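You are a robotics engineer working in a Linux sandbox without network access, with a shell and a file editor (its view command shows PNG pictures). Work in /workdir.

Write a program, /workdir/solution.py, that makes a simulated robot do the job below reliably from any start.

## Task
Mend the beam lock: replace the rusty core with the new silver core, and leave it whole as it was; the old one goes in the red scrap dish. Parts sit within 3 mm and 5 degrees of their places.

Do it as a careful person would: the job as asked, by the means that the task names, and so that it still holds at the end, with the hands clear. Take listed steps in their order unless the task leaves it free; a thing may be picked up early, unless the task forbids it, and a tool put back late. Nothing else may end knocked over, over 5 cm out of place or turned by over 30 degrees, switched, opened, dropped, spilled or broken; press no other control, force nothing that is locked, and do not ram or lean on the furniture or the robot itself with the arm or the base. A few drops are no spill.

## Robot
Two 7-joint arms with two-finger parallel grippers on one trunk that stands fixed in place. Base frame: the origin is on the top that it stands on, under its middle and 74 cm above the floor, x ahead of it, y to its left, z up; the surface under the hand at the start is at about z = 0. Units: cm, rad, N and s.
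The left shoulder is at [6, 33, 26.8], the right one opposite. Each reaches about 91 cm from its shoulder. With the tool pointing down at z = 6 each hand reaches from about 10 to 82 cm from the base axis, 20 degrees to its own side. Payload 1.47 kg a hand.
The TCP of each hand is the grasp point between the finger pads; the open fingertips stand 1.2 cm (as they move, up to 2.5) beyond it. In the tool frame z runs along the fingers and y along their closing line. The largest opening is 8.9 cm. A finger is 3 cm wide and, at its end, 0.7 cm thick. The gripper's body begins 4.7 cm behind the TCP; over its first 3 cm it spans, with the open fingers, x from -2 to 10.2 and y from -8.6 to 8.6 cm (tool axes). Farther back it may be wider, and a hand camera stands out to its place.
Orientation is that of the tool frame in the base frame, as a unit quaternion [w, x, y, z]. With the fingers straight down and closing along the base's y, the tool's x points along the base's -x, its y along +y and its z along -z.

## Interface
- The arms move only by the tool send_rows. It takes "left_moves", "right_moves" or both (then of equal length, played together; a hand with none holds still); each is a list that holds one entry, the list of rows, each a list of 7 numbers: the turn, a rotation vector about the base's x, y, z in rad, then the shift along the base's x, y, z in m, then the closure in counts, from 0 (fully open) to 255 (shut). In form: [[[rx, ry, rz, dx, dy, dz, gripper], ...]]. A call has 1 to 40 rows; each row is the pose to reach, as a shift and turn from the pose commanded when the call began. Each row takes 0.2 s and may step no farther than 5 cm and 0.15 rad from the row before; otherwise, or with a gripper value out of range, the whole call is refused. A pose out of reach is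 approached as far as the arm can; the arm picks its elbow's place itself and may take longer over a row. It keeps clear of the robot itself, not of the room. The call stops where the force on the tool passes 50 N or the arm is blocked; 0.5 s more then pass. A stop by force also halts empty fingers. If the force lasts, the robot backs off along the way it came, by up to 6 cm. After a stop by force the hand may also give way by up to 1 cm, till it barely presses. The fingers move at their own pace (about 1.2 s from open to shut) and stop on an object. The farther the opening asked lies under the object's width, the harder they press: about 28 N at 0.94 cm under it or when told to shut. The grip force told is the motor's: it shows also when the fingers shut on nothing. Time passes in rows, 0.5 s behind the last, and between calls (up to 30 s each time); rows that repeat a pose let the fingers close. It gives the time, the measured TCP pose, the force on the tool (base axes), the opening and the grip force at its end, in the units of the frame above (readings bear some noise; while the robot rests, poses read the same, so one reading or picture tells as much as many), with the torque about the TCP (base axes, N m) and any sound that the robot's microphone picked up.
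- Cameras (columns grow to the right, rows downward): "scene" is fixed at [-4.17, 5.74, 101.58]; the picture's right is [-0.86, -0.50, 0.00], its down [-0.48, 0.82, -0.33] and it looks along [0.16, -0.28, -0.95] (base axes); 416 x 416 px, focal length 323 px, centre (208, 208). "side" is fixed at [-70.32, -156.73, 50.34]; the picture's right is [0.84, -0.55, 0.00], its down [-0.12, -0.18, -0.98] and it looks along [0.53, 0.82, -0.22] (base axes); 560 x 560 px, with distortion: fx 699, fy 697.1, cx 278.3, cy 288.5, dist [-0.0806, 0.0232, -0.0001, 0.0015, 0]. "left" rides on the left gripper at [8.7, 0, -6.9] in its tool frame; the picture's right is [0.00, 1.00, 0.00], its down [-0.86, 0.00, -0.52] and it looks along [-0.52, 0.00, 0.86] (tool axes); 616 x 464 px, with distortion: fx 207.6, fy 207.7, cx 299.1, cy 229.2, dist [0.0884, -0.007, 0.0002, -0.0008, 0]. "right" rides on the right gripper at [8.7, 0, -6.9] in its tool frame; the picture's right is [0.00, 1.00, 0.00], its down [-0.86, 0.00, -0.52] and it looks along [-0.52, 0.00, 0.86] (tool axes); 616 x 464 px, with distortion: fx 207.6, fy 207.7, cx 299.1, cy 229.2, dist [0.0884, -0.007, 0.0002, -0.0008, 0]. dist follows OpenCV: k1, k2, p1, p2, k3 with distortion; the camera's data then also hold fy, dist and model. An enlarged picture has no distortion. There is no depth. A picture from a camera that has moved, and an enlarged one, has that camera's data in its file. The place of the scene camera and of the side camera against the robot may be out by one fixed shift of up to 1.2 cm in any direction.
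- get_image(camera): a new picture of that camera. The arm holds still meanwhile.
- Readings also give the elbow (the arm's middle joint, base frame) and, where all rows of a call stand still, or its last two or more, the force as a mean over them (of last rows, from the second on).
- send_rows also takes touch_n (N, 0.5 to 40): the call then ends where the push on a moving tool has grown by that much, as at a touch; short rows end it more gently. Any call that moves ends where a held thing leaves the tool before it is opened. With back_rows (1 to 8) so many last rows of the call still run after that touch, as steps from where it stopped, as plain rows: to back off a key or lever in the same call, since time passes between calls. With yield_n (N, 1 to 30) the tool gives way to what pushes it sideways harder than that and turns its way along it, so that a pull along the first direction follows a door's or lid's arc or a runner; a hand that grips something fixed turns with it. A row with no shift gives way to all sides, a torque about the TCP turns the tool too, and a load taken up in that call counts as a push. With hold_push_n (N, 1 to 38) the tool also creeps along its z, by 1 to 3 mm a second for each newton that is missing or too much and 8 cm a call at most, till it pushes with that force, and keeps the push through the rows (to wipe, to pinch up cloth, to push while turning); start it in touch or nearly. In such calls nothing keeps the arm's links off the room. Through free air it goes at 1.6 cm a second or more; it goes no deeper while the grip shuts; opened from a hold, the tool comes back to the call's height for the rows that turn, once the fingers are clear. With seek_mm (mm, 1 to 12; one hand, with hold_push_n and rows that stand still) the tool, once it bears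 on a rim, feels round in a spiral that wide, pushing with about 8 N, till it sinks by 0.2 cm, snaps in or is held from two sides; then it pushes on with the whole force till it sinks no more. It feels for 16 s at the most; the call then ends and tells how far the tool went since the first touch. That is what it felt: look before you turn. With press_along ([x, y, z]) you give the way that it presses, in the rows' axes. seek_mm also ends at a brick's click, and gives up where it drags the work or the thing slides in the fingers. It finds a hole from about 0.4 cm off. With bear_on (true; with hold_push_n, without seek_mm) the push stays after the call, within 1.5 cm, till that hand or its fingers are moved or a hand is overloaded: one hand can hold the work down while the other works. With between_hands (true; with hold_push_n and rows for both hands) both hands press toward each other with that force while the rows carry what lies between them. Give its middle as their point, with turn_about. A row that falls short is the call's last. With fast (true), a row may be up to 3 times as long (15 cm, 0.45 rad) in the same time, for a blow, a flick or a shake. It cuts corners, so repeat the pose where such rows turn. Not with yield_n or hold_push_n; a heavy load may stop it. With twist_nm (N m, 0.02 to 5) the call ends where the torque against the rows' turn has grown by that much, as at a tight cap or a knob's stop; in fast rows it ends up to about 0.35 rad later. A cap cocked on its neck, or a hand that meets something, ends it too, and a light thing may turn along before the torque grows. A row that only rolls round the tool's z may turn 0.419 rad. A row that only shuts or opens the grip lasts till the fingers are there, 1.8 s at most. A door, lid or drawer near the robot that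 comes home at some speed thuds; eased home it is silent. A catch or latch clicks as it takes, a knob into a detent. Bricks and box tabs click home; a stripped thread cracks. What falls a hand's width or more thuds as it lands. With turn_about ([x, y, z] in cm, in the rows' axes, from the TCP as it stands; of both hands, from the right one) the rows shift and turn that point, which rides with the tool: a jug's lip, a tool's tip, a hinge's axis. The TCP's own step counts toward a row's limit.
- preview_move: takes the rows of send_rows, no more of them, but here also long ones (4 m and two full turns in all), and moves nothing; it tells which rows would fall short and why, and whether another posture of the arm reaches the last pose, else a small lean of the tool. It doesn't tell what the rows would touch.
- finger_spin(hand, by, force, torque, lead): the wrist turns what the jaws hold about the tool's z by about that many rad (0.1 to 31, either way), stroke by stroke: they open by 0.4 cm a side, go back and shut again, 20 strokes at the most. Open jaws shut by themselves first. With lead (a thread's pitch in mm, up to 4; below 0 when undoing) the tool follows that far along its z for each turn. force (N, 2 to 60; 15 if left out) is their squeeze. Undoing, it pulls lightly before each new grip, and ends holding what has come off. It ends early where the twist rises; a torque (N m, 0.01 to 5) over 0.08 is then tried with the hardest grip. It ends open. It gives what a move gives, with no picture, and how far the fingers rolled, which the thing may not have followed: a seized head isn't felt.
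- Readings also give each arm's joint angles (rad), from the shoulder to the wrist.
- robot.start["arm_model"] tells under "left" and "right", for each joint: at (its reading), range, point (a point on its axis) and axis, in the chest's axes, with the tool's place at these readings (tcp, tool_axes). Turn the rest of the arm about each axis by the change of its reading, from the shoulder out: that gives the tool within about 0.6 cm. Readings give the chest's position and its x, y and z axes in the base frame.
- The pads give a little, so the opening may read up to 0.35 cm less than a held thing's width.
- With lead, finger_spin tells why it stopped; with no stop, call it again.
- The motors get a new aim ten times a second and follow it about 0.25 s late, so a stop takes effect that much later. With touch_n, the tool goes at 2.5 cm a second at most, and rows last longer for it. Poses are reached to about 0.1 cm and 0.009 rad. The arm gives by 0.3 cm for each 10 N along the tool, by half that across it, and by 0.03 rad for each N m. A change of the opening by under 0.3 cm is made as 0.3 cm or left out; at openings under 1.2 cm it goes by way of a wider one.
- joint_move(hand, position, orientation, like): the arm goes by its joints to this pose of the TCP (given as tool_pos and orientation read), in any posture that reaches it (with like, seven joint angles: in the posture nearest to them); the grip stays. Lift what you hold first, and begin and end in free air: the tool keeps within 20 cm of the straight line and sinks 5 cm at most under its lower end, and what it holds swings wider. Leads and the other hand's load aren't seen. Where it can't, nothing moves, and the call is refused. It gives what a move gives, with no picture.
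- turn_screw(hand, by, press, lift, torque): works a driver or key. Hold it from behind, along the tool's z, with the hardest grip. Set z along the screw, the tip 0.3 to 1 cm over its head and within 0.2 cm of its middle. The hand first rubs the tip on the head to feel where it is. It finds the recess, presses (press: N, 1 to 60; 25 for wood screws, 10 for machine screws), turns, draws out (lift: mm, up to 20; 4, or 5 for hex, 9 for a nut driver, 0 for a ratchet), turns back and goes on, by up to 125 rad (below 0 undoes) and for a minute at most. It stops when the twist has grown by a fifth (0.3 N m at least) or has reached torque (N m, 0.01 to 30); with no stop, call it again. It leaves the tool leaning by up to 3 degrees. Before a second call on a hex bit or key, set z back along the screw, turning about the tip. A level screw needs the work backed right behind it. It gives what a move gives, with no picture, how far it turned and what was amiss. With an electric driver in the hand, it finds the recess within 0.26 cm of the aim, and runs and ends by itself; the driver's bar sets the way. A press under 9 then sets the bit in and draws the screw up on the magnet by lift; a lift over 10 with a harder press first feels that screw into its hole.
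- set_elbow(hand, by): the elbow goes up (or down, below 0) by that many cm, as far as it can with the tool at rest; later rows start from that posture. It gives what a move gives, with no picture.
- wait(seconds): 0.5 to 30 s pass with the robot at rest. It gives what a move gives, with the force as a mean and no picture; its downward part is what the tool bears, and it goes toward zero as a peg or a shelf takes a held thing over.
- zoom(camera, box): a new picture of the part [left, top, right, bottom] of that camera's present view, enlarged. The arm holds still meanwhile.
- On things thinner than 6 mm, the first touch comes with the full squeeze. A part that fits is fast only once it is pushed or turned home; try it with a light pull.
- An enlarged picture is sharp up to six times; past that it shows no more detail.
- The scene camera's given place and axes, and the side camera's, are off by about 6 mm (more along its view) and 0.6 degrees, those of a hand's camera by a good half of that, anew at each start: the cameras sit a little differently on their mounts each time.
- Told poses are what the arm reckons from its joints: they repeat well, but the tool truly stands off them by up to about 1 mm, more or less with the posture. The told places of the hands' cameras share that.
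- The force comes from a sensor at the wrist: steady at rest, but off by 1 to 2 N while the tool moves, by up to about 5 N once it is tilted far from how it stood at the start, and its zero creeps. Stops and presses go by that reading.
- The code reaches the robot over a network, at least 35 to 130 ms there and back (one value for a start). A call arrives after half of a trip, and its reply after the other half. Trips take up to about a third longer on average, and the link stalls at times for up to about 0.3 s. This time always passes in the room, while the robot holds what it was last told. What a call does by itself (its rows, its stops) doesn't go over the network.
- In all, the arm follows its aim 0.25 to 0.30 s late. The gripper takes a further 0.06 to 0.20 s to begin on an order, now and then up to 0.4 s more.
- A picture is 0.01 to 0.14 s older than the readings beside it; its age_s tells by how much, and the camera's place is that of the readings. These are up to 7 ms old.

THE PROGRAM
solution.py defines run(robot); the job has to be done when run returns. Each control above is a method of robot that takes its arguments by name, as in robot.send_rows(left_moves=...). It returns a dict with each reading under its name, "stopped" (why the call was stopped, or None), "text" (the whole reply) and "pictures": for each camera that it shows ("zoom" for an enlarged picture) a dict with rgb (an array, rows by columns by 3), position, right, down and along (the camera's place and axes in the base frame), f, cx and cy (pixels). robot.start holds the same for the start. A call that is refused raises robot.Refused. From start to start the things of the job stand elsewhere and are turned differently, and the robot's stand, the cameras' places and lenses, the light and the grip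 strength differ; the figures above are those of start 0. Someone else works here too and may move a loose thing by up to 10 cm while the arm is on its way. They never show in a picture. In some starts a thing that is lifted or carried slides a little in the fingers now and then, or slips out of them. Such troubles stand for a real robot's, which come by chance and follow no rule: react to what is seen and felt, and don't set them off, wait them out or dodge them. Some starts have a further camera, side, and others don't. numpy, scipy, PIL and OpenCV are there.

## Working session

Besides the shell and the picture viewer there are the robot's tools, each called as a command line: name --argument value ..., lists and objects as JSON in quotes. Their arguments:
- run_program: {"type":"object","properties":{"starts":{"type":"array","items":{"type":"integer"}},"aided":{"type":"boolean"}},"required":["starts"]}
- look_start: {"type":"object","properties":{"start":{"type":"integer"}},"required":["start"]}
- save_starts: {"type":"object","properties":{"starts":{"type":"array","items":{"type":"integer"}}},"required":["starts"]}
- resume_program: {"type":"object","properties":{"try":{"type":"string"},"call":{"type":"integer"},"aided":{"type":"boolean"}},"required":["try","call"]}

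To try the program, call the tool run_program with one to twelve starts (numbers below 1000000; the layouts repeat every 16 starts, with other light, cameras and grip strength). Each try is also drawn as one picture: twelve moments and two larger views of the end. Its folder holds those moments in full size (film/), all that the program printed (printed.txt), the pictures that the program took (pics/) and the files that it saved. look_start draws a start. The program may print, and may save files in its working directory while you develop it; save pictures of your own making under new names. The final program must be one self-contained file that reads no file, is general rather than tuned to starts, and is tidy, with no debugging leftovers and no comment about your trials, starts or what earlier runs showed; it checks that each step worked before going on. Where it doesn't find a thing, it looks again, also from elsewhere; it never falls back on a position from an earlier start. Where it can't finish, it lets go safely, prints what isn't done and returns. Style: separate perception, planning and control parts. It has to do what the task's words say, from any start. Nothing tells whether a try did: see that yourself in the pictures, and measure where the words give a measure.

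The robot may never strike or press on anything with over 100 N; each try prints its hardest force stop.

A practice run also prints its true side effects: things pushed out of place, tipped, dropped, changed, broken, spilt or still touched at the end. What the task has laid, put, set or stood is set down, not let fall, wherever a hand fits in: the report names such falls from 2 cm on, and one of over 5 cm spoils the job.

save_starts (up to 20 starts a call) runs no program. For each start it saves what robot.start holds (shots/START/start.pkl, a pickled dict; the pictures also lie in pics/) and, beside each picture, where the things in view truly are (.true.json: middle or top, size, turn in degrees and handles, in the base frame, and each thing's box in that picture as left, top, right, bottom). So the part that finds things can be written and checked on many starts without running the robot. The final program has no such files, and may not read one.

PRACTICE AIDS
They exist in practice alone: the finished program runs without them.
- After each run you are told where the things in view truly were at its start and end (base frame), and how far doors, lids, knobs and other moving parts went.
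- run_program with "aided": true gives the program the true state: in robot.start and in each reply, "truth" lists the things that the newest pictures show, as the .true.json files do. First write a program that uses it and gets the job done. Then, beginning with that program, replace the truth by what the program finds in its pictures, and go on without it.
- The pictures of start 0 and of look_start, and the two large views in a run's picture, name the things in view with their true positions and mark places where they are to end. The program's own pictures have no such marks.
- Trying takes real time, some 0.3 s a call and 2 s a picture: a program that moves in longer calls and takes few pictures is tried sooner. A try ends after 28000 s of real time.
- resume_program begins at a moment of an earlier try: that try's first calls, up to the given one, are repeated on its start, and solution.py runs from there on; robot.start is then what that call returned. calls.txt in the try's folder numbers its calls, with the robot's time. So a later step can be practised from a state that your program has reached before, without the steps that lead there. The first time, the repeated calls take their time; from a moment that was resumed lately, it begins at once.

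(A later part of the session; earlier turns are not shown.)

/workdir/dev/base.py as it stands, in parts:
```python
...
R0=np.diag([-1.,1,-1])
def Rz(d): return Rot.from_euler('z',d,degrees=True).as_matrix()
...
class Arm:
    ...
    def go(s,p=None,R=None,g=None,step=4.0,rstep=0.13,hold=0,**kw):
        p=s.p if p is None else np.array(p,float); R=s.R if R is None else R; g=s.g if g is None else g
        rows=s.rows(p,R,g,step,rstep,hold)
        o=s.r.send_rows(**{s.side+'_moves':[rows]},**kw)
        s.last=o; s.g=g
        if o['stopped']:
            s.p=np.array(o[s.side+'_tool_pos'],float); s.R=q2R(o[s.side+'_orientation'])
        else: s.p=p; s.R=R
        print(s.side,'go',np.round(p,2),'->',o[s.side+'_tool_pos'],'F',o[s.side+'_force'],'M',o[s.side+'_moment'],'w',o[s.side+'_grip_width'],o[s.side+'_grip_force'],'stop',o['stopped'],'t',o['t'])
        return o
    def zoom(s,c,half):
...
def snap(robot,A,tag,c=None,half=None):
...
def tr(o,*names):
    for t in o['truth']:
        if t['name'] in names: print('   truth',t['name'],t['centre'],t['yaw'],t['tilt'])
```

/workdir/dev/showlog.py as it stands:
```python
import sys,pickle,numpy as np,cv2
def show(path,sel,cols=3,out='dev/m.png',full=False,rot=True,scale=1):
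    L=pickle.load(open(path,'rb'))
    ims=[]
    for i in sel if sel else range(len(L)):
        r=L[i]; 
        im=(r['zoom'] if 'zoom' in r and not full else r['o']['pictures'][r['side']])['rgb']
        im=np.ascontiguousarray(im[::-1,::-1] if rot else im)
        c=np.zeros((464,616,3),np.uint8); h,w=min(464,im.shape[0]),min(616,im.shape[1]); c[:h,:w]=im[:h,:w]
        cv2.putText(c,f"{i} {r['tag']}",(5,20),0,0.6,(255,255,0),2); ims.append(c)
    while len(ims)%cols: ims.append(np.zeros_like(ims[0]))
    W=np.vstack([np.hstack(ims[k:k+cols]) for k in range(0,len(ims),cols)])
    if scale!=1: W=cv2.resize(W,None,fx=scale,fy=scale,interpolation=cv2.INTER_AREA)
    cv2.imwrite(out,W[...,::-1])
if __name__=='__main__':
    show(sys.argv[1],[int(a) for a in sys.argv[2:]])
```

View /workdir/dev/m.png

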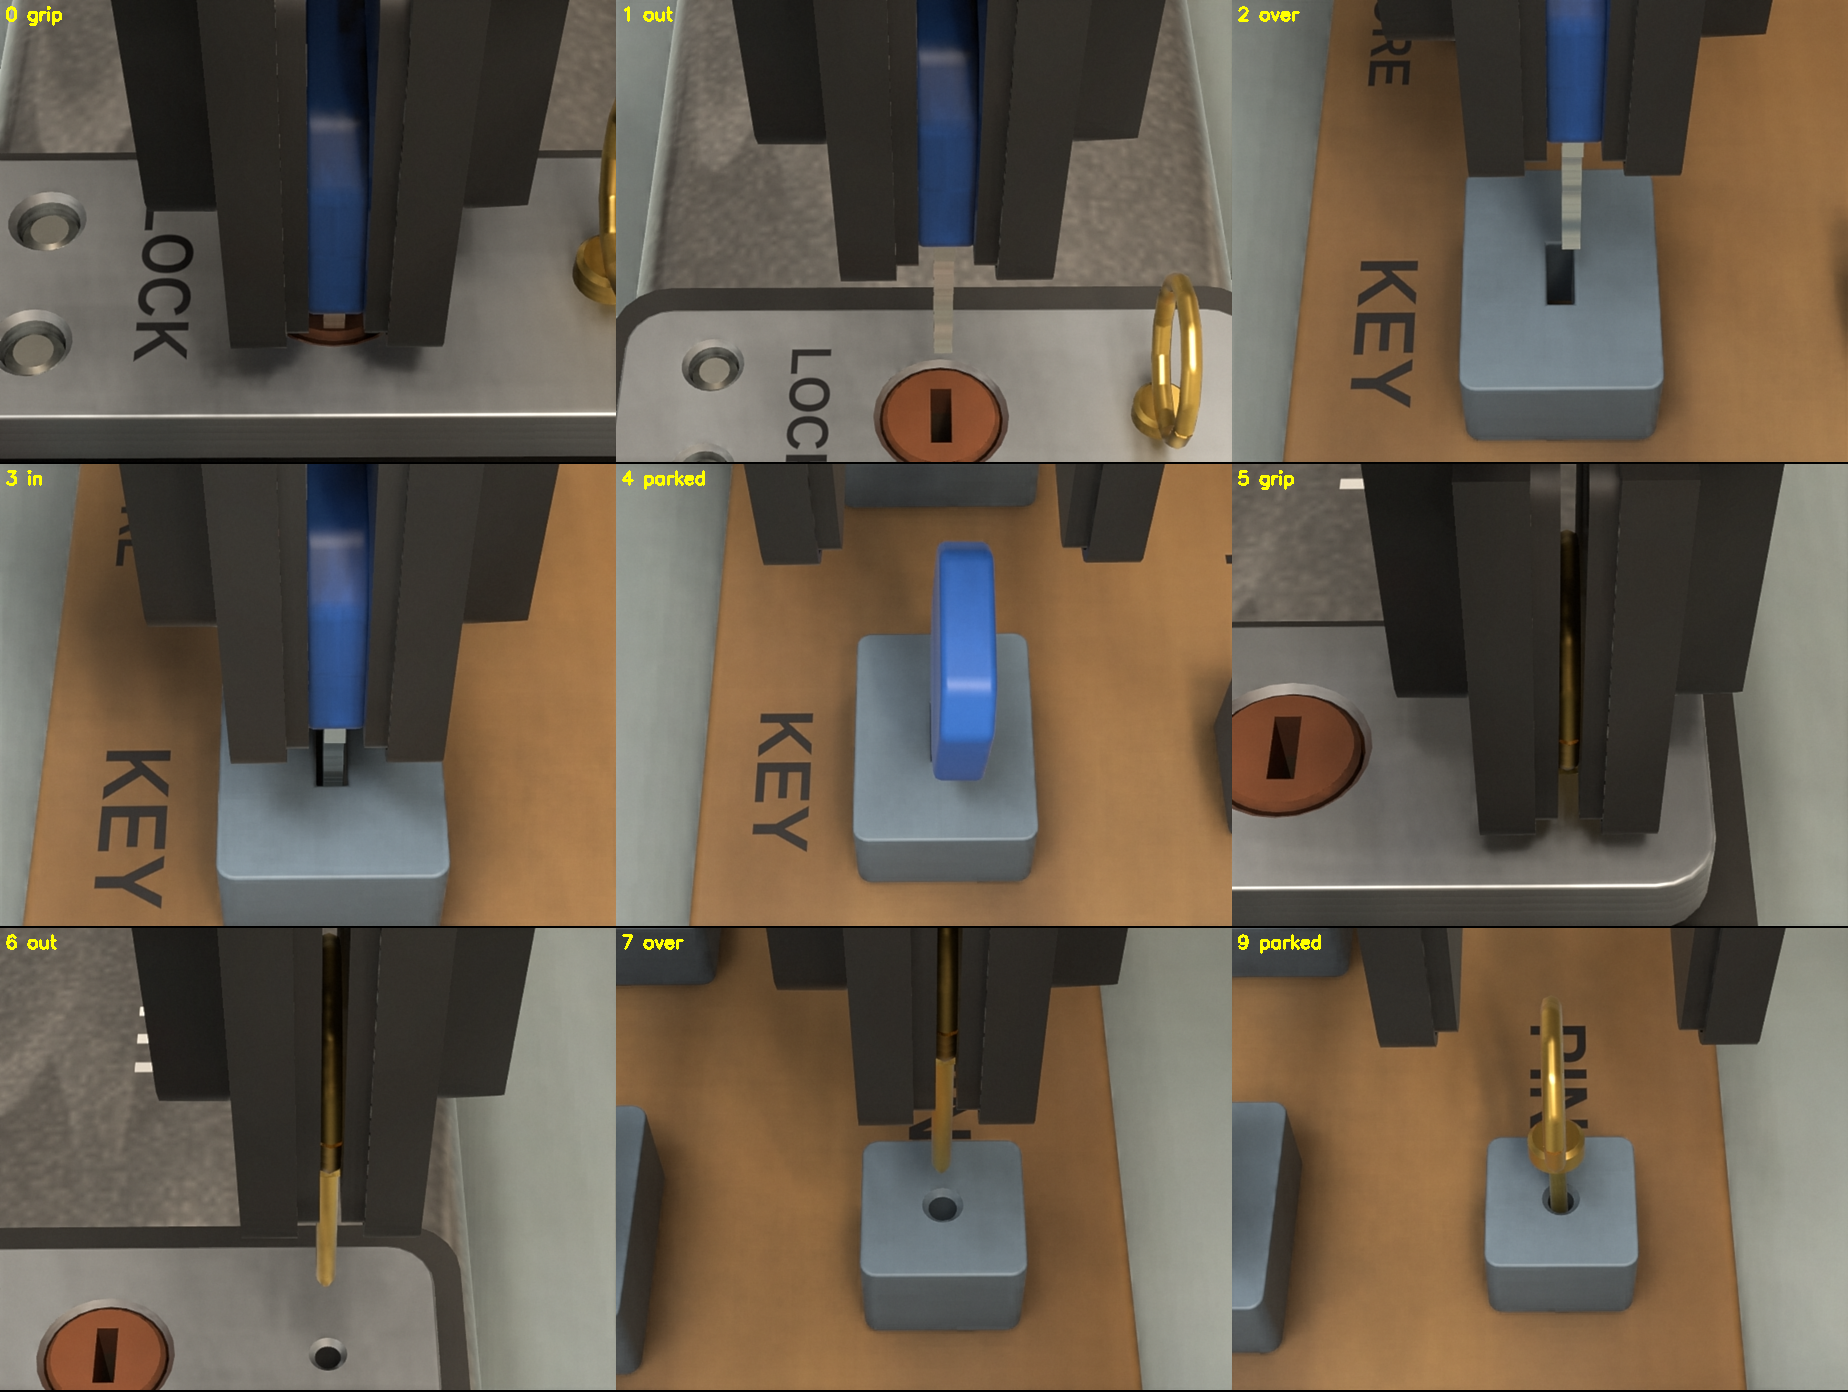

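```bash
cd /workdir; D=$(ls -d runs/* | tail -1); python3 dev/showlog.py $D/log.pkl 10 12 13 14 15 17 18 19 20 21 23 25
```

```text
(no output)
```

View /workdir/dev/m.png

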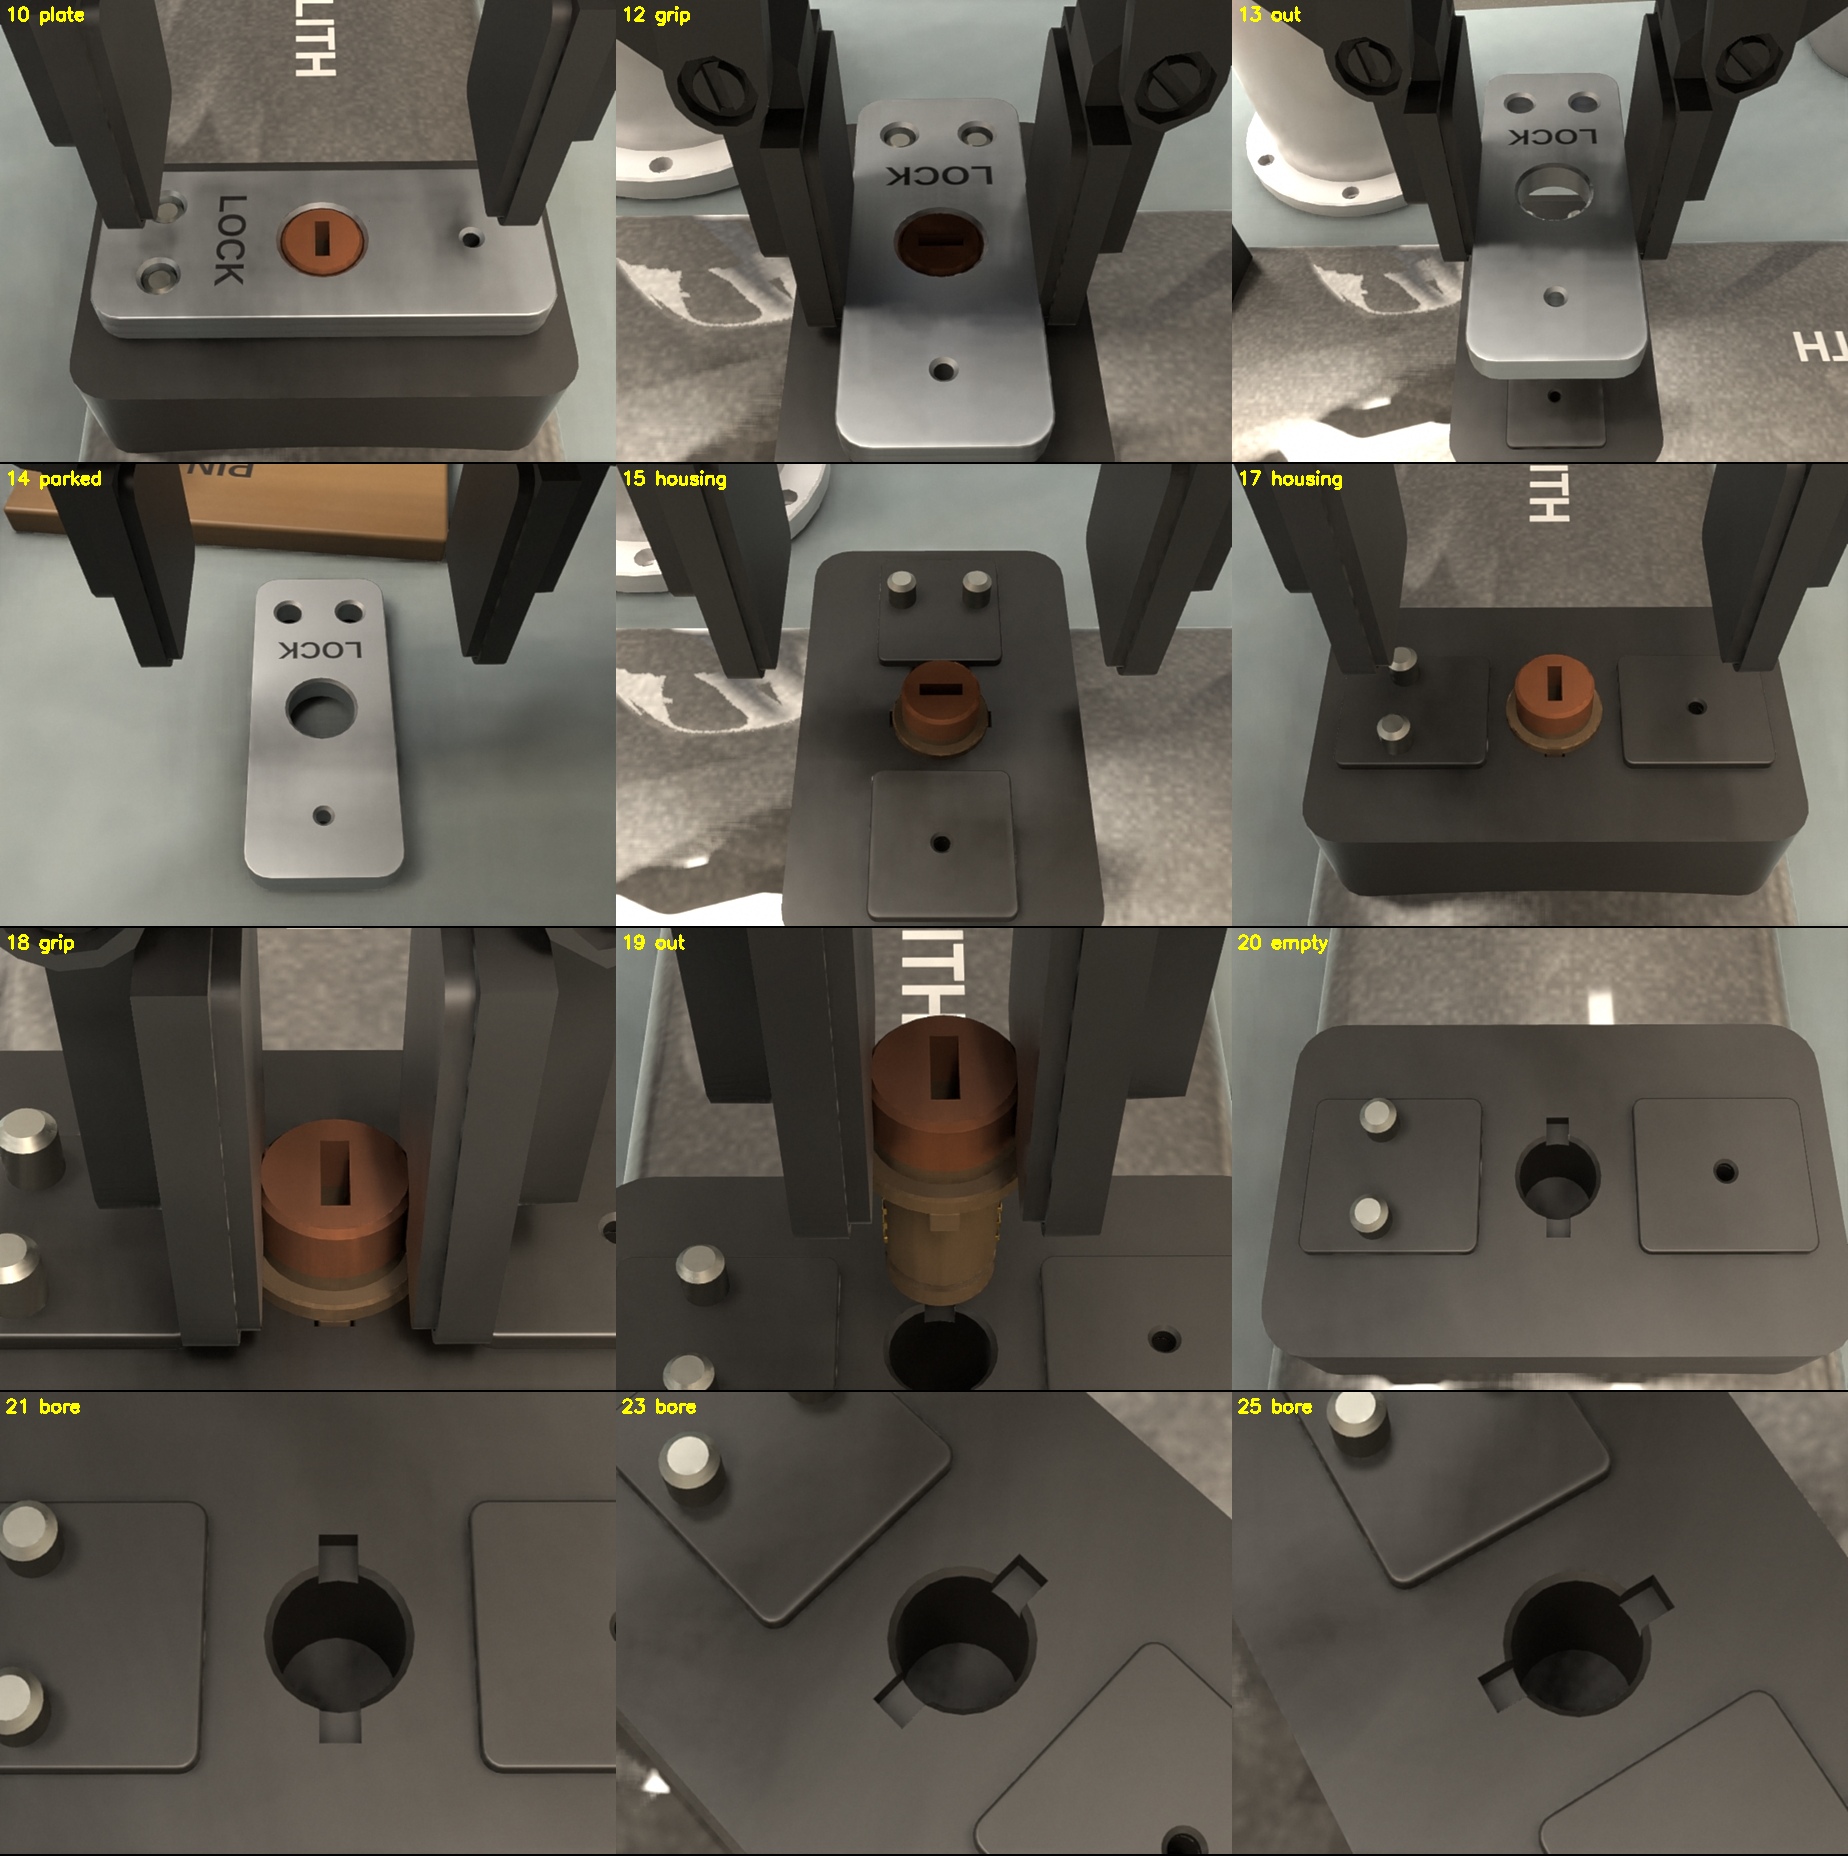

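```bash
cd /workdir; python3 - <<'E'
s=open('dev/base.py').read()
s=s.replace("""        print(s.side,'go',np.round(p,2),'->',o[s.side+'_tool_pos'],'F',o[s.side+'_force'],'M',o[s.side+'_moment'],'w',o[s.side+'_grip_width'],o[s.side+'_grip_force'],'stop',o['stopped'],'t',o['t'])
""","""        if not QUIET[0]: report(o,s.side,p)
""")
s+='''
QUIET=[False]
STD={'stopped','text','t','truth','pictures','chest position','chest axes'}
def report(o,side,p=None):
    extra={k:v for k,v in o.items() if k not in STD and not k.startswith('left') and not k.startswith('right')}
    extra.update({k:v for k,v in o.items() if k.startswith(side) and k[len(side):] not in('_tool_pos','_orientation','_force','_moment','_grip_width','_grip_force','_joint angles','_elbow') and 'allow a turn' not in k})
    st=o['stopped']
    if st: st=st.replace('the force on the tool changed by as much as was asked','TOUCH').split('; the commanded pose')[0]
    print(side[0],None if p is None else np.round(p,2),'->',o[side+'_tool_pos'],'F',o[side+'_force'],'w',o[side+'_grip_width'],o[side+'_grip_force'],st or '',extra or '','t',o['t'])
def cnt(w): return float(np.clip((8.88-w)/8.88*255,0,255))
def fine(A,p,R=None):
    R=A.R if R is None else R
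    q=QUIET[0]; QUIET[0]=True
    A.go(p,R,hold=1)
    for i in range(4):
        e=np.array(p)-A.last[A.side+'_tool_pos']
        if np.abs(e[:2]).max()<0.025: break
        A.go(A.p+e*0.6,R,hold=1)
    QUIET[0]=q; report(A.last,A.side,p)
def still(A,n=2,**kw):
    o=A.r.send_rows(**{A.side+'_moves':[[[0,0,0,0,0,0,A.g]]*n]},**kw)
    A.last=o; A.p=np.array(o[A.side+'_tool_pos'],float); report(o,A.side); return o
Z=np.array([0,0,1.])
'''
open('dev/base.py','w').write(s)
E
cat > dev/e6.py <<'E'
def run(robot):
    L=Arm(robot,'left'); L.g=255
    L.last=robot.wait(seconds=0.5)
    lock=np.array([23.3,-23.69,0]); Rl=Rz(-93.5); st=np.array([19.17,6.63,0]); Rs=Rz(-100.1)
    RK=Rz(180)@Rl@R0; RS=Rz(180)@Rs@R0
    L.go(lock+Z*16,RK)
    for off,yaw in(([0,0,0],0),([0.1,0,0],0),([0,0.15,0],0),([-0.2,0,0],0),([0,0,0],6),([0,0,0],3)):
        print('--- core',off,yaw)
        fine(L,lock+off+Z*13.0,Rz(yaw)@RK)
        o=L.go(L.p-Z*3,step=0.2,touch_n=5)
        o=snap(robot,L,'in',lock+Z*8.5,50); tr(o,'rusty core')
        L.go(L.p+Z*3,step=0.5)
    fine(L,lock+Z*13.0,RK)
    o=L.go(L.p-Z*3,step=0.2,touch_n=5)
    o=still(L,8,hold_push_n=20); print(o['text'])
    o=snap(robot,L,'in',lock+Z*8.5,50); tr(o,'rusty core')
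    L.go(L.p+Z*0.3,step=0.1,hold=2)
    L.go(L.p-Z*0.3,step=0.1)
    L.go(g=cnt(2.8),hold=3); L.go(lock+Z*20)
    RP=Rz(90)@RK; b=np.array([30.96,8.03,0])
    L.go(b+Z*20,RP,g=cnt(5)); L.go(b+Z*6); fine(L,b+Z*2.6); L.go(g=255,hold=3); L.go(b+Z*20); L.go(lock+Z*20)
    for off,yaw in(([0,0,0],0),([0.1,0,0],0),([0,0.15,0],0),([-0.2,0,0],0),([0,0,0],2.5),([0,0,0],0)):
        print('--- plate',off,yaw)
        fine(L,lock+off+Z*11.7,Rz(yaw)@RP)
        o=L.go(L.p-Z*2,step=0.2,touch_n=5)
        o=snap(robot,L,'in',lock+Z*8.5,100); tr(o,'retaining plate')
        L.go(L.p+Z*1.5,step=0.5)
    fine(L,lock+Z*11.7,RP)
    o=L.go(L.p-Z*2,step=0.2,touch_n=5)
    o=still(L,8,hold_push_n=20)
    o=snap(robot,L,'in',lock+Z*8.5,100); tr(o,'retaining plate')
    L.go(g=cnt(5),hold=3); L.go(lock+Z*20)
E
cat dev/base.py dev/e6.py > solution.py
```

```text
(no output)
```

resume_program --try "006_start0" --call 157 --aided true

```text
start 0: the program ran to its end; ended at 308 s after 131 calls; force stops 0; side effects: none; picture: runs/007_start0/film.png
truly, at the start (base frame, cm): carrier beam middle [23.3, -23.7, 4.2], turned -94.0 degrees; new silver core middle [19.4, 15.7, 0.9], turned 140.0 degrees; retaining plate middle [23.3, -23.7, 8.1], turned -94.0 degrees; ring pin middle [26.1, -23.9, 8.5], turned -94.0 degrees; blue key middle [23.3, -23.7, 8.8], turned -94.0 degrees; rusty core middle [23.3, -23.7, 6.9], turned -94.0 degrees; scrap dish top [15.0, -55.0, 0.4], turned -97.0 degrees; beam lock leaflet middle [45.4, -29.0, 13.3], turned -102.0 degrees; core stand middle [19.2, 6.6, 1.2], turned -100.0 degrees; red scrap dish middle [15.0, -55.0, 1.5], turned -97.0 degrees
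truly, at the end (base frame, cm): carrier beam middle [23.3, -23.7, 4.2], turned -94.0 degrees; new silver core middle [19.4, 15.7, 0.9], turned 140.0 degrees; retaining plate middle [23.3, -23.7, 8.2], turned -94.0 degrees; ring pin middle [21.5, 2.9, 3.2], turned -100.0 degrees; blue key middle [16.7, 3.3, 3.5], turned -100.0 degrees; rusty core middle [23.3, -23.7, 7.0], turned -95.0 degrees; scrap dish top [15.0, -55.0, 0.4], turned -97.0 degrees; beam lock leaflet middle [45.4, -29.0, 13.3], turned -102.0 degrees; core stand middle [19.2, 6.6, 1.2], turned -100.0 degrees; green t-shirt middle [31.3, -84.7, 4.1], its own corners (two of the hem, then the upper outer ends) [[44.4, -84.8, 0.3], [29.7, -87.1, 0.2], [40.9, -74.2, 0.1], [39.8, -91.4, 0.1]], the middle of its top edge [18.2, -82.1, 0.8], 13% lying open; red scrap dish middle [15.0, -55.0, 1.5], turned -97.0 degrees
truly, parts that move: brown carton back bottom flap turns from 90 (shut) to 0 (open) degrees: 0 at the start, 0 to 0 on the way, 0 at the end; brown carton right bottom flap turns from 90 (shut) to 0 (open) degrees: -0 at the start, -0 to -0 on the way, -0 at the end; brown carton left bottom flap turns from 90 (shut) to 0 (open) degrees: 0 at the start, 0 to 0 on the way, 0 at the end; brown carton front bottom flap turns from 90 (shut) to 0 (open) degrees: 0 at the start, 0 to 0 on the way, 0 at the end
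 -23.63  11.84] -> [23.35, -23.52, 11.78] F [0.1, 0.4, -0.2] w 3.4 28.2   t 270.8
--- plate [-0.2, 0, 0] 0
l [ 23.1  -23.69  11.7 ] -> [23.15, -23.68, 11.75] F [-0.4, 0.4, -0.7] w 3.4 28.1   t 275.6
l [ 23.11 -23.73   9.75] -> [23.14, -23.7, 11.1] F [0.0, 0.3, 0.8] w 3.4 27.6 stopped in row 6 (left hand): TOUCH {'stopped in row 6 (left hand)': "the force on the tool changed by as much as was asked; the commanded pose now lies on the row's line, as far along as the tool got"} t 277.4
   truth retaining plate [23.1, -23.7, 9.0] -93.0 0
l [ 23.14 -23.7   12.6 ] -> [23.13, -23.61, 12.55] F [-0.1, 0.6, -0.4] w 3.4 27.7   t 278.8
--- plate [0, 0, 0] 2.5
l [ 23.3  -23.69  11.7 ] -> [23.29, -23.71, 11.72] F [0.1, 0.7, -0.5] w 3.4 28.6   t 283.6
l [ 23.3  -23.7    9.74] -> [23.35, -23.59, 10.64] F [0.6, 1.6, 0.3] w 3.4 28.5 stopped in row 8 (left hand): TOUCH {'stopped in row 8 (left hand)': "the force on the tool changed by as much as was asked; the commanded pose now lies on the row's line, as far along as the tool got"} t 285.7
   truth retaining plate [23.3, -23.6, 8.6] -91.0 0
l [ 23.35 -23.59  12.14] -> [23.27, -23.69, 12.18] F [0.1, 0.7, -0.3] w 3.4 27.5   t 287.1
--- plate [0, 0, 0] 0
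l [ 23.3  -23.69  11.7 ] -> [23.35, -23.68, 11.73] F [0.0, 0.8, -0.2] w 3.4 27.6   t 292.0
l [ 23.35 -23.63   9.63] -> [23.36, -23.65, 10.57] F [0.1, 0.7, -0.5] w 3.4 27.7 stopped in row 8 (left hand): TOUCH {'stopped in row 8 (left hand)': "the force on the tool changed by as much as was asked; the commanded pose now lies on the row's line, as far along as the tool got"} t 294.2
   truth retaining plate [23.3, -23.7, 8.5] -93.0 1
l [ 23.36 -23.65  12.07] -> [23.33, -23.66, 12.13] F [0.0, 0.5, -0.4] w 3.4 28.1   t 295.5
l [ 23.3  -23.69  11.7 ] -> [23.34, -23.65, 11.71] F [0.4, 0.9, -0.3] w 3.4 28.0   t 300.3
l [ 23.34 -23.65   9.68] -> [23.31, -23.68, 10.34] F [0.1, 0.7, 0.1] w 3.4 27.9 stopped in row 9 (left hand): TOUCH {'stopped in row 9 (left hand)': "the force on the tool changed by as much as was asked; the commanded pose now lies on the row's line, as far along as the tool got"} t 302.6
l None -> [23.33, -23.72, 10.31] F [-1.3, 10.2, 18.6] w 3.4 28.1  {'left_mean force': [-1.39, 10.18, 16.99]} t 304.8
   truth retaining plate [23.3, -23.7, 8.2] -94.0 0
l [ 23.33 -23.72  10.31] -> [23.33, -23.71, 10.33] F [0.3, 0.8, 0.1] w 4.99 0.0  {'left_mean force': [0.19, 0.88, 0.21]} t 307.1
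l [ 23.3  -23.69  20.  ] -> [23.26, -23.64, 18.76] F [0.4, 0.5, -0.4] w 4.99 0.1   t 308.3
```

```bash
cd /workdir; D=$(ls -d runs/* | tail -1); echo $D; grep -v '^right_\|^chest' $D/printed.txt | cut -c1-400
```

```text
runs/007_start0
l [ 23.3  -23.69  16.  ] -> [20.27, -21.59, 16.06] F [0.3, 0.0, -0.3] w 1.48 28.3  {'left hand out of reach, approached as far as the arm can': 'row 1 (row 1: the arm would meet the other arm; short by 0.5 cm and 0.122 rad)'} t 171.5
--- core [0, 0, 0] 0
l [ 23.3  -23.69  13.  ] -> [23.23, -23.71, 13.01] F [0.1, 0.7, -0.4] w 1.48 27.7   t 176.4
l [ 26.28 -25.8   10.01] -> [23.28, -23.73, 12.48] F [0.5, 0.2, 0.0] w 1.48 27.6 stopped in row 6 (left hand): TOUCH {'stopped in row 6 (left hand)': "the force on the tool changed by as much as was asked; the commanded pose now lies on the row's line, as far along as the tool got"} t 178.1
   truth rusty core [23.0, -23.5, 9.1] -35.0 14
l [ 23.28 -23.73  15.48] -> [23.26, -23.63, 15.51] F [0.0, 0.3, -0.6] w 1.48 28.2   t 180.0
--- core [0.1, 0, 0] 0
l [ 23.4  -23.69  13.  ] -> [23.42, -23.73, 12.99] F [-0.1, 0.3, -0.2] w 1.48 27.3   t 186.3
l [ 23.49 -23.76  10.02] -> [23.4, -23.8, 12.44] F [-0.2, -0.3, 0.3] w 1.48 27.4 stopped in row 7 (left hand): TOUCH {'stopped in row 7 (left hand)': "the force on the tool changed by as much as was asked; the commanded pose now lies on the row's line, as far along as the tool got"} t 188.2
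   truth rusty core [23.4, -23.5, 9.1] -94.0 15
l [ 23.4  -23.8   15.44] -> [23.39, -23.74, 15.44] F [0.1, 0.4, -0.8] w 1.48 28.0   t 190.0
--- core [0, 0.15, 0] 0
l [ 23.3  -23.54  13.  ] -> [23.32, -23.54, 13.03] F [0.1, 0.5, -0.5] w 1.48 27.7   t 193.9
l [ 23.23 -23.64   9.98] -> [23.32, -23.56, 12.5] F [0.1, 0.5, 0.6] w 1.48 27.8 stopped in row 6 (left hand): TOUCH {'stopped in row 6 (left hand)': "the force on the tool changed by as much as was asked; the commanded pose now lies on the row's line, as far along as the tool got"} t 195.7
   truth rusty core [23.3, -23.2, 9.1] -95.0 16
l [ 23.32 -23.56  15.5 ] -> [23.29, -23.51, 15.47] F [0.0, 0.2, -0.5] w 1.48 27.5   t 197.5
--- core [-0.2, 0, 0] 0
l [ 23.1  -23.69  13.  ] -> [23.16, -23.71, 12.92] F [0.1, 0.2, -0.3] w 1.48 28.1   t 202.6
l [ 23.19 -23.7   10.  ] -> [23.2, -23.71, 12.46] F [0.7, 0.1, 0.6] w 1.48 28.2 stopped in row 6 (left hand): TOUCH {'stopped in row 6 (left hand)': "the force on the tool changed by as much as was asked; the commanded pose now lies on the row's line, as far along as the tool got"} t 204.5
   truth rusty core [23.2, -23.4, 9.1] -94.0 16
l [ 23.2  -23.71  15.46] -> [23.12, -23.68, 15.45] F [0.1, 0.5, -0.3] w 1.48 27.9   t 206.5
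--- core [0, 0, 0] 6
l [ 23.3  -23.69  13.  ] -> [23.29, -23.69, 13.0] F [0.3, 0.1, -0.2] w 1.48 27.7   t 208.4
l [ 23.34 -23.74  10.01] -> [23.29, -23.77, 12.44] F [0.6, -0.2, 1.0] w 1.48 28.6 stopped in row 6 (left hand): TOUCH {'stopped in row 6 (left hand)': "the force on the tool changed by as much as was asked; the commanded pose now lies on the row's line, as far along as the tool got"} t 210.3
   truth rusty core [23.2, -23.4, 9.1] -89.0 16
l [ 23.29 -23.77  15.44] -> [23.27, -23.73, 15.48] F [-0.1, 0.3, -0.8] w 1.48 28.1   t 212.3
--- core [0, 0, 0] 3
l [ 23.3  -23.69  13.  ] -> [23.28, -23.61, 13.0] F [0.0, 0.3, -0.2] w 1.48 28.1   t 217.1
l [ 23.28 -23.73  10.02] -> [23.32, -23.69, 12.44] F [0.4, 0.3, 0.6] w 1.48 27.3 stopped in row 6 (left hand): TOUCH {'stopped in row 6 (left hand)': "the force on the tool changed by as much as was asked; the commanded pose now lies on the row's line, as far along as the tool got"} t 218.8
   truth rusty core [23.3, -23.3, 9.1] -92.0 16
l [ 23.32 -23.69  15.44] -> [23.26, -23.67, 15.49] F [-0.1, 0.1, -0.6] w 1.48 28.4   t 220.9
l [ 23.3  -23.69  13.  ] -> [23.28, -23.69, 12.97] F [0.1, 0.3, -0.5] w 1.48 28.2   t 222.8
l [ 23.35 -23.73  10.01] -> [23.25, -23.75, 12.44] F [0.2, -0.1, 0.2] w 1.48 28.1 stopped in row 6 (left hand): TOUCH {'stopped in row 6 (left hand)': "the force on the tool changed by as much as was asked; the commanded pose now lies on the row's line, as far along as the tool got"} t 224.7
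l None -> [23.3, -23.71, 10.52] F [-1.7, 11.4, 17.9] w 1.48 28.1  {'left_mean force': [-0.69, 2.9, 9.89]} t 226.8
t: 226.8
left_tool_pos: [23.3, -23.71, 10.52]
left_orientation: [-0.001, -0.685, 0.728, -0.001]
left_force: [-1.7, 11.4, 17.9]
left_mean force: [-0.69, 2.9, 9.89]
left_moment: [0.18, 0.12, 0.01]
left_grip_width: 1.48
left_grip_force: 28.1
left_joint angles: [0.841, 0.604, 0.531, 1.66, -0.354, 0.974, -0.136]
left_elbow: [17.59, 16.0, 48.27]
left joints allow a turn about the tool's z of: [3.316, -3.84]
   truth rusty core [23.3, -23.7, 7.2] -103.0 0
l [ 23.3  -23.71  10.82] -> [23.31, -23.72, 10.51] F [-0.9, 8.0, 12.8] w 1.48 28.0  {'left_mean force': [-1.02, 8.31, 12.97]} t 228.7
l [ 23.3  -23.71  10.52] -> [23.31, -23.72, 10.51] F [-1.6, 11.4, 18.4] w 1.48 27.5   t 230.1
l [ 23.3  -23.71  10.52] -> [23.28, -23.69, 10.51] F [0.2, 0.4, 0.1] w 2.76 0.0  {'left_mean force': [0.21, 0.57, 0.31]} t 232.3
l [ 23.3  -23.69  20.  ] -> [23.3, -23.63, 19.01] F [0.4, 0.5, -0.4] w 2.76 0.1   t 233.4
l [30.96  8.03 20.  ] -> [30.97, 8.08, 19.01] F [0.2, 0.0, 0.0] w 4.96 0.1   t 236.8
l [30.96  8.03  6.  ] -> [30.91, 7.99, 4.97] F [0.4, 0.3, 0.1] w 4.96 0.1   t 238.1
l [30.96  8.03  2.6 ] -> [30.97, 8.04, 2.41] F [0.4, 0.7, -0.1] w 4.99 0.1   t 242.5
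l [31.    7.99  2.47] -> [30.99, 7.97, 2.48] F [0.5, -0.2, 0.9] w 3.4 28.1  {'left_mean force': [0.02, 0.16, 0.7]} t 244.5
l [30.96  8.03 20.  ] -> [30.92, 8.15, 19.98] F [0.5, 0.0, -1.1] w 3.4 28.3   t 246.1
l [ 23.3  -23.69  20.  ] -> [23.3, -23.71, 19.87] F [0.1, 0.2, -0.5] w 3.4 28.4   t 248.6
--- plate [0, 0, 0] 0
l [ 23.3  -23.69  11.7 ] -> [23.27, -23.65, 11.74] F [0.4, 0.3, -0.6] w 3.4 28.0   t 253.8
l [ 23.32 -23.68   9.74] -> [23.31, -23.69, 10.47] F [0.4, 0.8, 0.5] w 3.4 27.7 stopped in row 9 (left hand): TOUCH {'stopped in row 9 (left hand)': "the force on the tool changed by as much as was asked; the commanded pose now lies on the row's line, as far along as the tool got"} t 256.2
   truth retaining plate [23.2, -23.7, 8.4] -93.0 0
l [ 23.31 -23.69  11.97] -> [23.26, -23.69, 11.98] F [0.4, 0.3, -0.7] w 3.4 27.7   t 257.6
--- plate [0.1, 0, 0] 0
l [ 23.4  -23.69  11.7 ] -> [23.43, -23.72, 11.75] F [0.1, 0.1, -0.6] w 3.4 28.1   t 262.5
l [ 23.43 -23.7    9.73] -> [23.37, -23.67, 10.34] F [0.0, 0.3, 0.6] w 3.4 28.0 stopped in row 9 (left hand): TOUCH {'stopped in row 9 (left hand)': "the force on the tool changed by as much as was asked; the commanded pose now lies on the row's line, as far along as the tool got"} t 264.9
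   truth retaining plate [23.3, -23.7, 8.2] -93.0 0
l [ 23.37 -23.67  11.84] -> [23.41, -23.65, 11.89] F [0.1, 0.4, -0.7] w 3.4 27.7   t 266.2
--- plate [0, 0.15, 0] 0
l [ 23.3  -23.54  11.7 ] -> [23.3, -23.55, 11.69] F [0.2, 0.3, -0.4] w 3.4 27.6   t 267.2
l [ 23.3  -23.54   9.7 ] -> [23.33, -23.63, 10.34] F [0.3, 0.2, 0.9] w 3.4 27.8 stopped in row 9 (left hand): TOUCH {'stopped in row 9 (left hand)': "the force on the tool changed by as much as was asked; the commanded pose now lies on the row's line, as far along as the tool got"} t 269.5
   truth retaining plate [23.2, -23.6, 8.2] -93.0 1
l [ 23.33 -23.63  11.84] -> [23.35, -23.52, 11.78] F [0.1, 0.4, -0.2] w 3.4 28.2   t 270.8
--- plate [-0.2, 0, 0] 0
l [ 23.1  -23.69  11.7 ] -> [23.15, -23.68, 11.75] F [-0.4, 0.4, -0.7] w 3.4 28.1   t 275.6
l [ 23.11 -23.73   9.75] -> [23.14, -23.7, 11.1] F [0.0, 0.3, 0.8] w 3.4 27.6 stopped in row 6 (left hand): TOUCH {'stopped in row 6 (left hand)': "the force on the tool changed by as much as was asked; the commanded pose now lies on the row's line, as far along as the tool got"} t 277.4
   truth retaining plate [23.1, -23.7, 9.0] -93.0 0
l [ 23.14 -23.7   12.6 ] -> [23.13, -23.61, 12.55] F [-0.1, 0.6, -0.4] w 3.4 27.7   t 278.8
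--- plate [0, 0, 0] 2.5
l [ 23.3  -23.69  11.7 ] -> [23.29, -23.71, 11.72] F [0.1, 0.7, -0.5] w 3.4 28.6   t 283.6
l [ 23.3  -23.7    9.74] -> [23.35, -23.59, 10.64] F [0.6, 1.6, 0.3] w 3.4 28.5 stopped in row 8 (left hand): TOUCH {'stopped in row 8 (left hand)': "the force on the tool changed by as much as was asked; the commanded pose now lies on the row's line, as far along as the tool got"} t 285.7
   truth retaining plate [23.3, -23.6, 8.6] -91.0 0
l [ 23.35 -23.59  12.14] -> [23.27, -23.69, 12.18] F [0.1, 0.7, -0.3] w 3.4 27.5   t 287.1
--- plate [0, 0, 0] 0
l [ 23.3  -23.69  11.7 ] -> [23.35, -23.68, 11.73] F [0.0, 0.8, -0.2] w 3.4 27.6   t 292.0
l [ 23.35 -23.63   9.63] -> [23.36, -23.65, 10.57] F [0.1, 0.7, -0.5] w 3.4 27.7 stopped in row 8 (left hand): TOUCH {'stopped in row 8 (left hand)': "the force on the tool changed by as much as was asked; the commanded pose now lies on the row's line, as far along as the tool got"} t 294.2
   truth retaining plate [23.3, -23.7, 8.5] -93.0 1
l [ 23.36 -23.65  12.07] -> [23.33, -23.66, 12.13] F [0.0, 0.5, -0.4] w 3.4 28.1   t 295.5
l [ 23.3  -23.69  11.7 ] -> [23.34, -23.65, 11.71] F [0.4, 0.9, -0.3] w 3.4 28.0   t 300.3
l [ 23.34 -23.65   9.68] -> [23.31, -23.68, 10.34] F [0.1, 0.7, 0.1] w 3.4 27.9 stopped in row 9 (left hand): TOUCH {'stopped in row 9 (left hand)': "the force on the tool changed by as much as was asked; the commanded pose now lies on the row's line, as far along as the tool got"} t 302.6
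l None -> [23.33, -23.72, 10.31] F [-1.3, 10.2, 18.6] w 3.4 28.1  {'left_mean force': [-1.39, 10.18, 16.99]} t 304.8
   truth retaining plate [23.3, -23.7, 8.2] -94.0 0
l [ 23.33 -23.72  10.31] -> [23.33, -23.71, 10.33] F [0.3, 0.8, 0.1] w 4.99 0.0  {'left_mean force': [0.19, 0.88, 0.21]} t 307.1
l [ 23.3  -23.69  20.  ] -> [23.26, -23.64, 18.76] F [0.4, 0.5, -0.4] w 4.99 0.1   t 308.3
```

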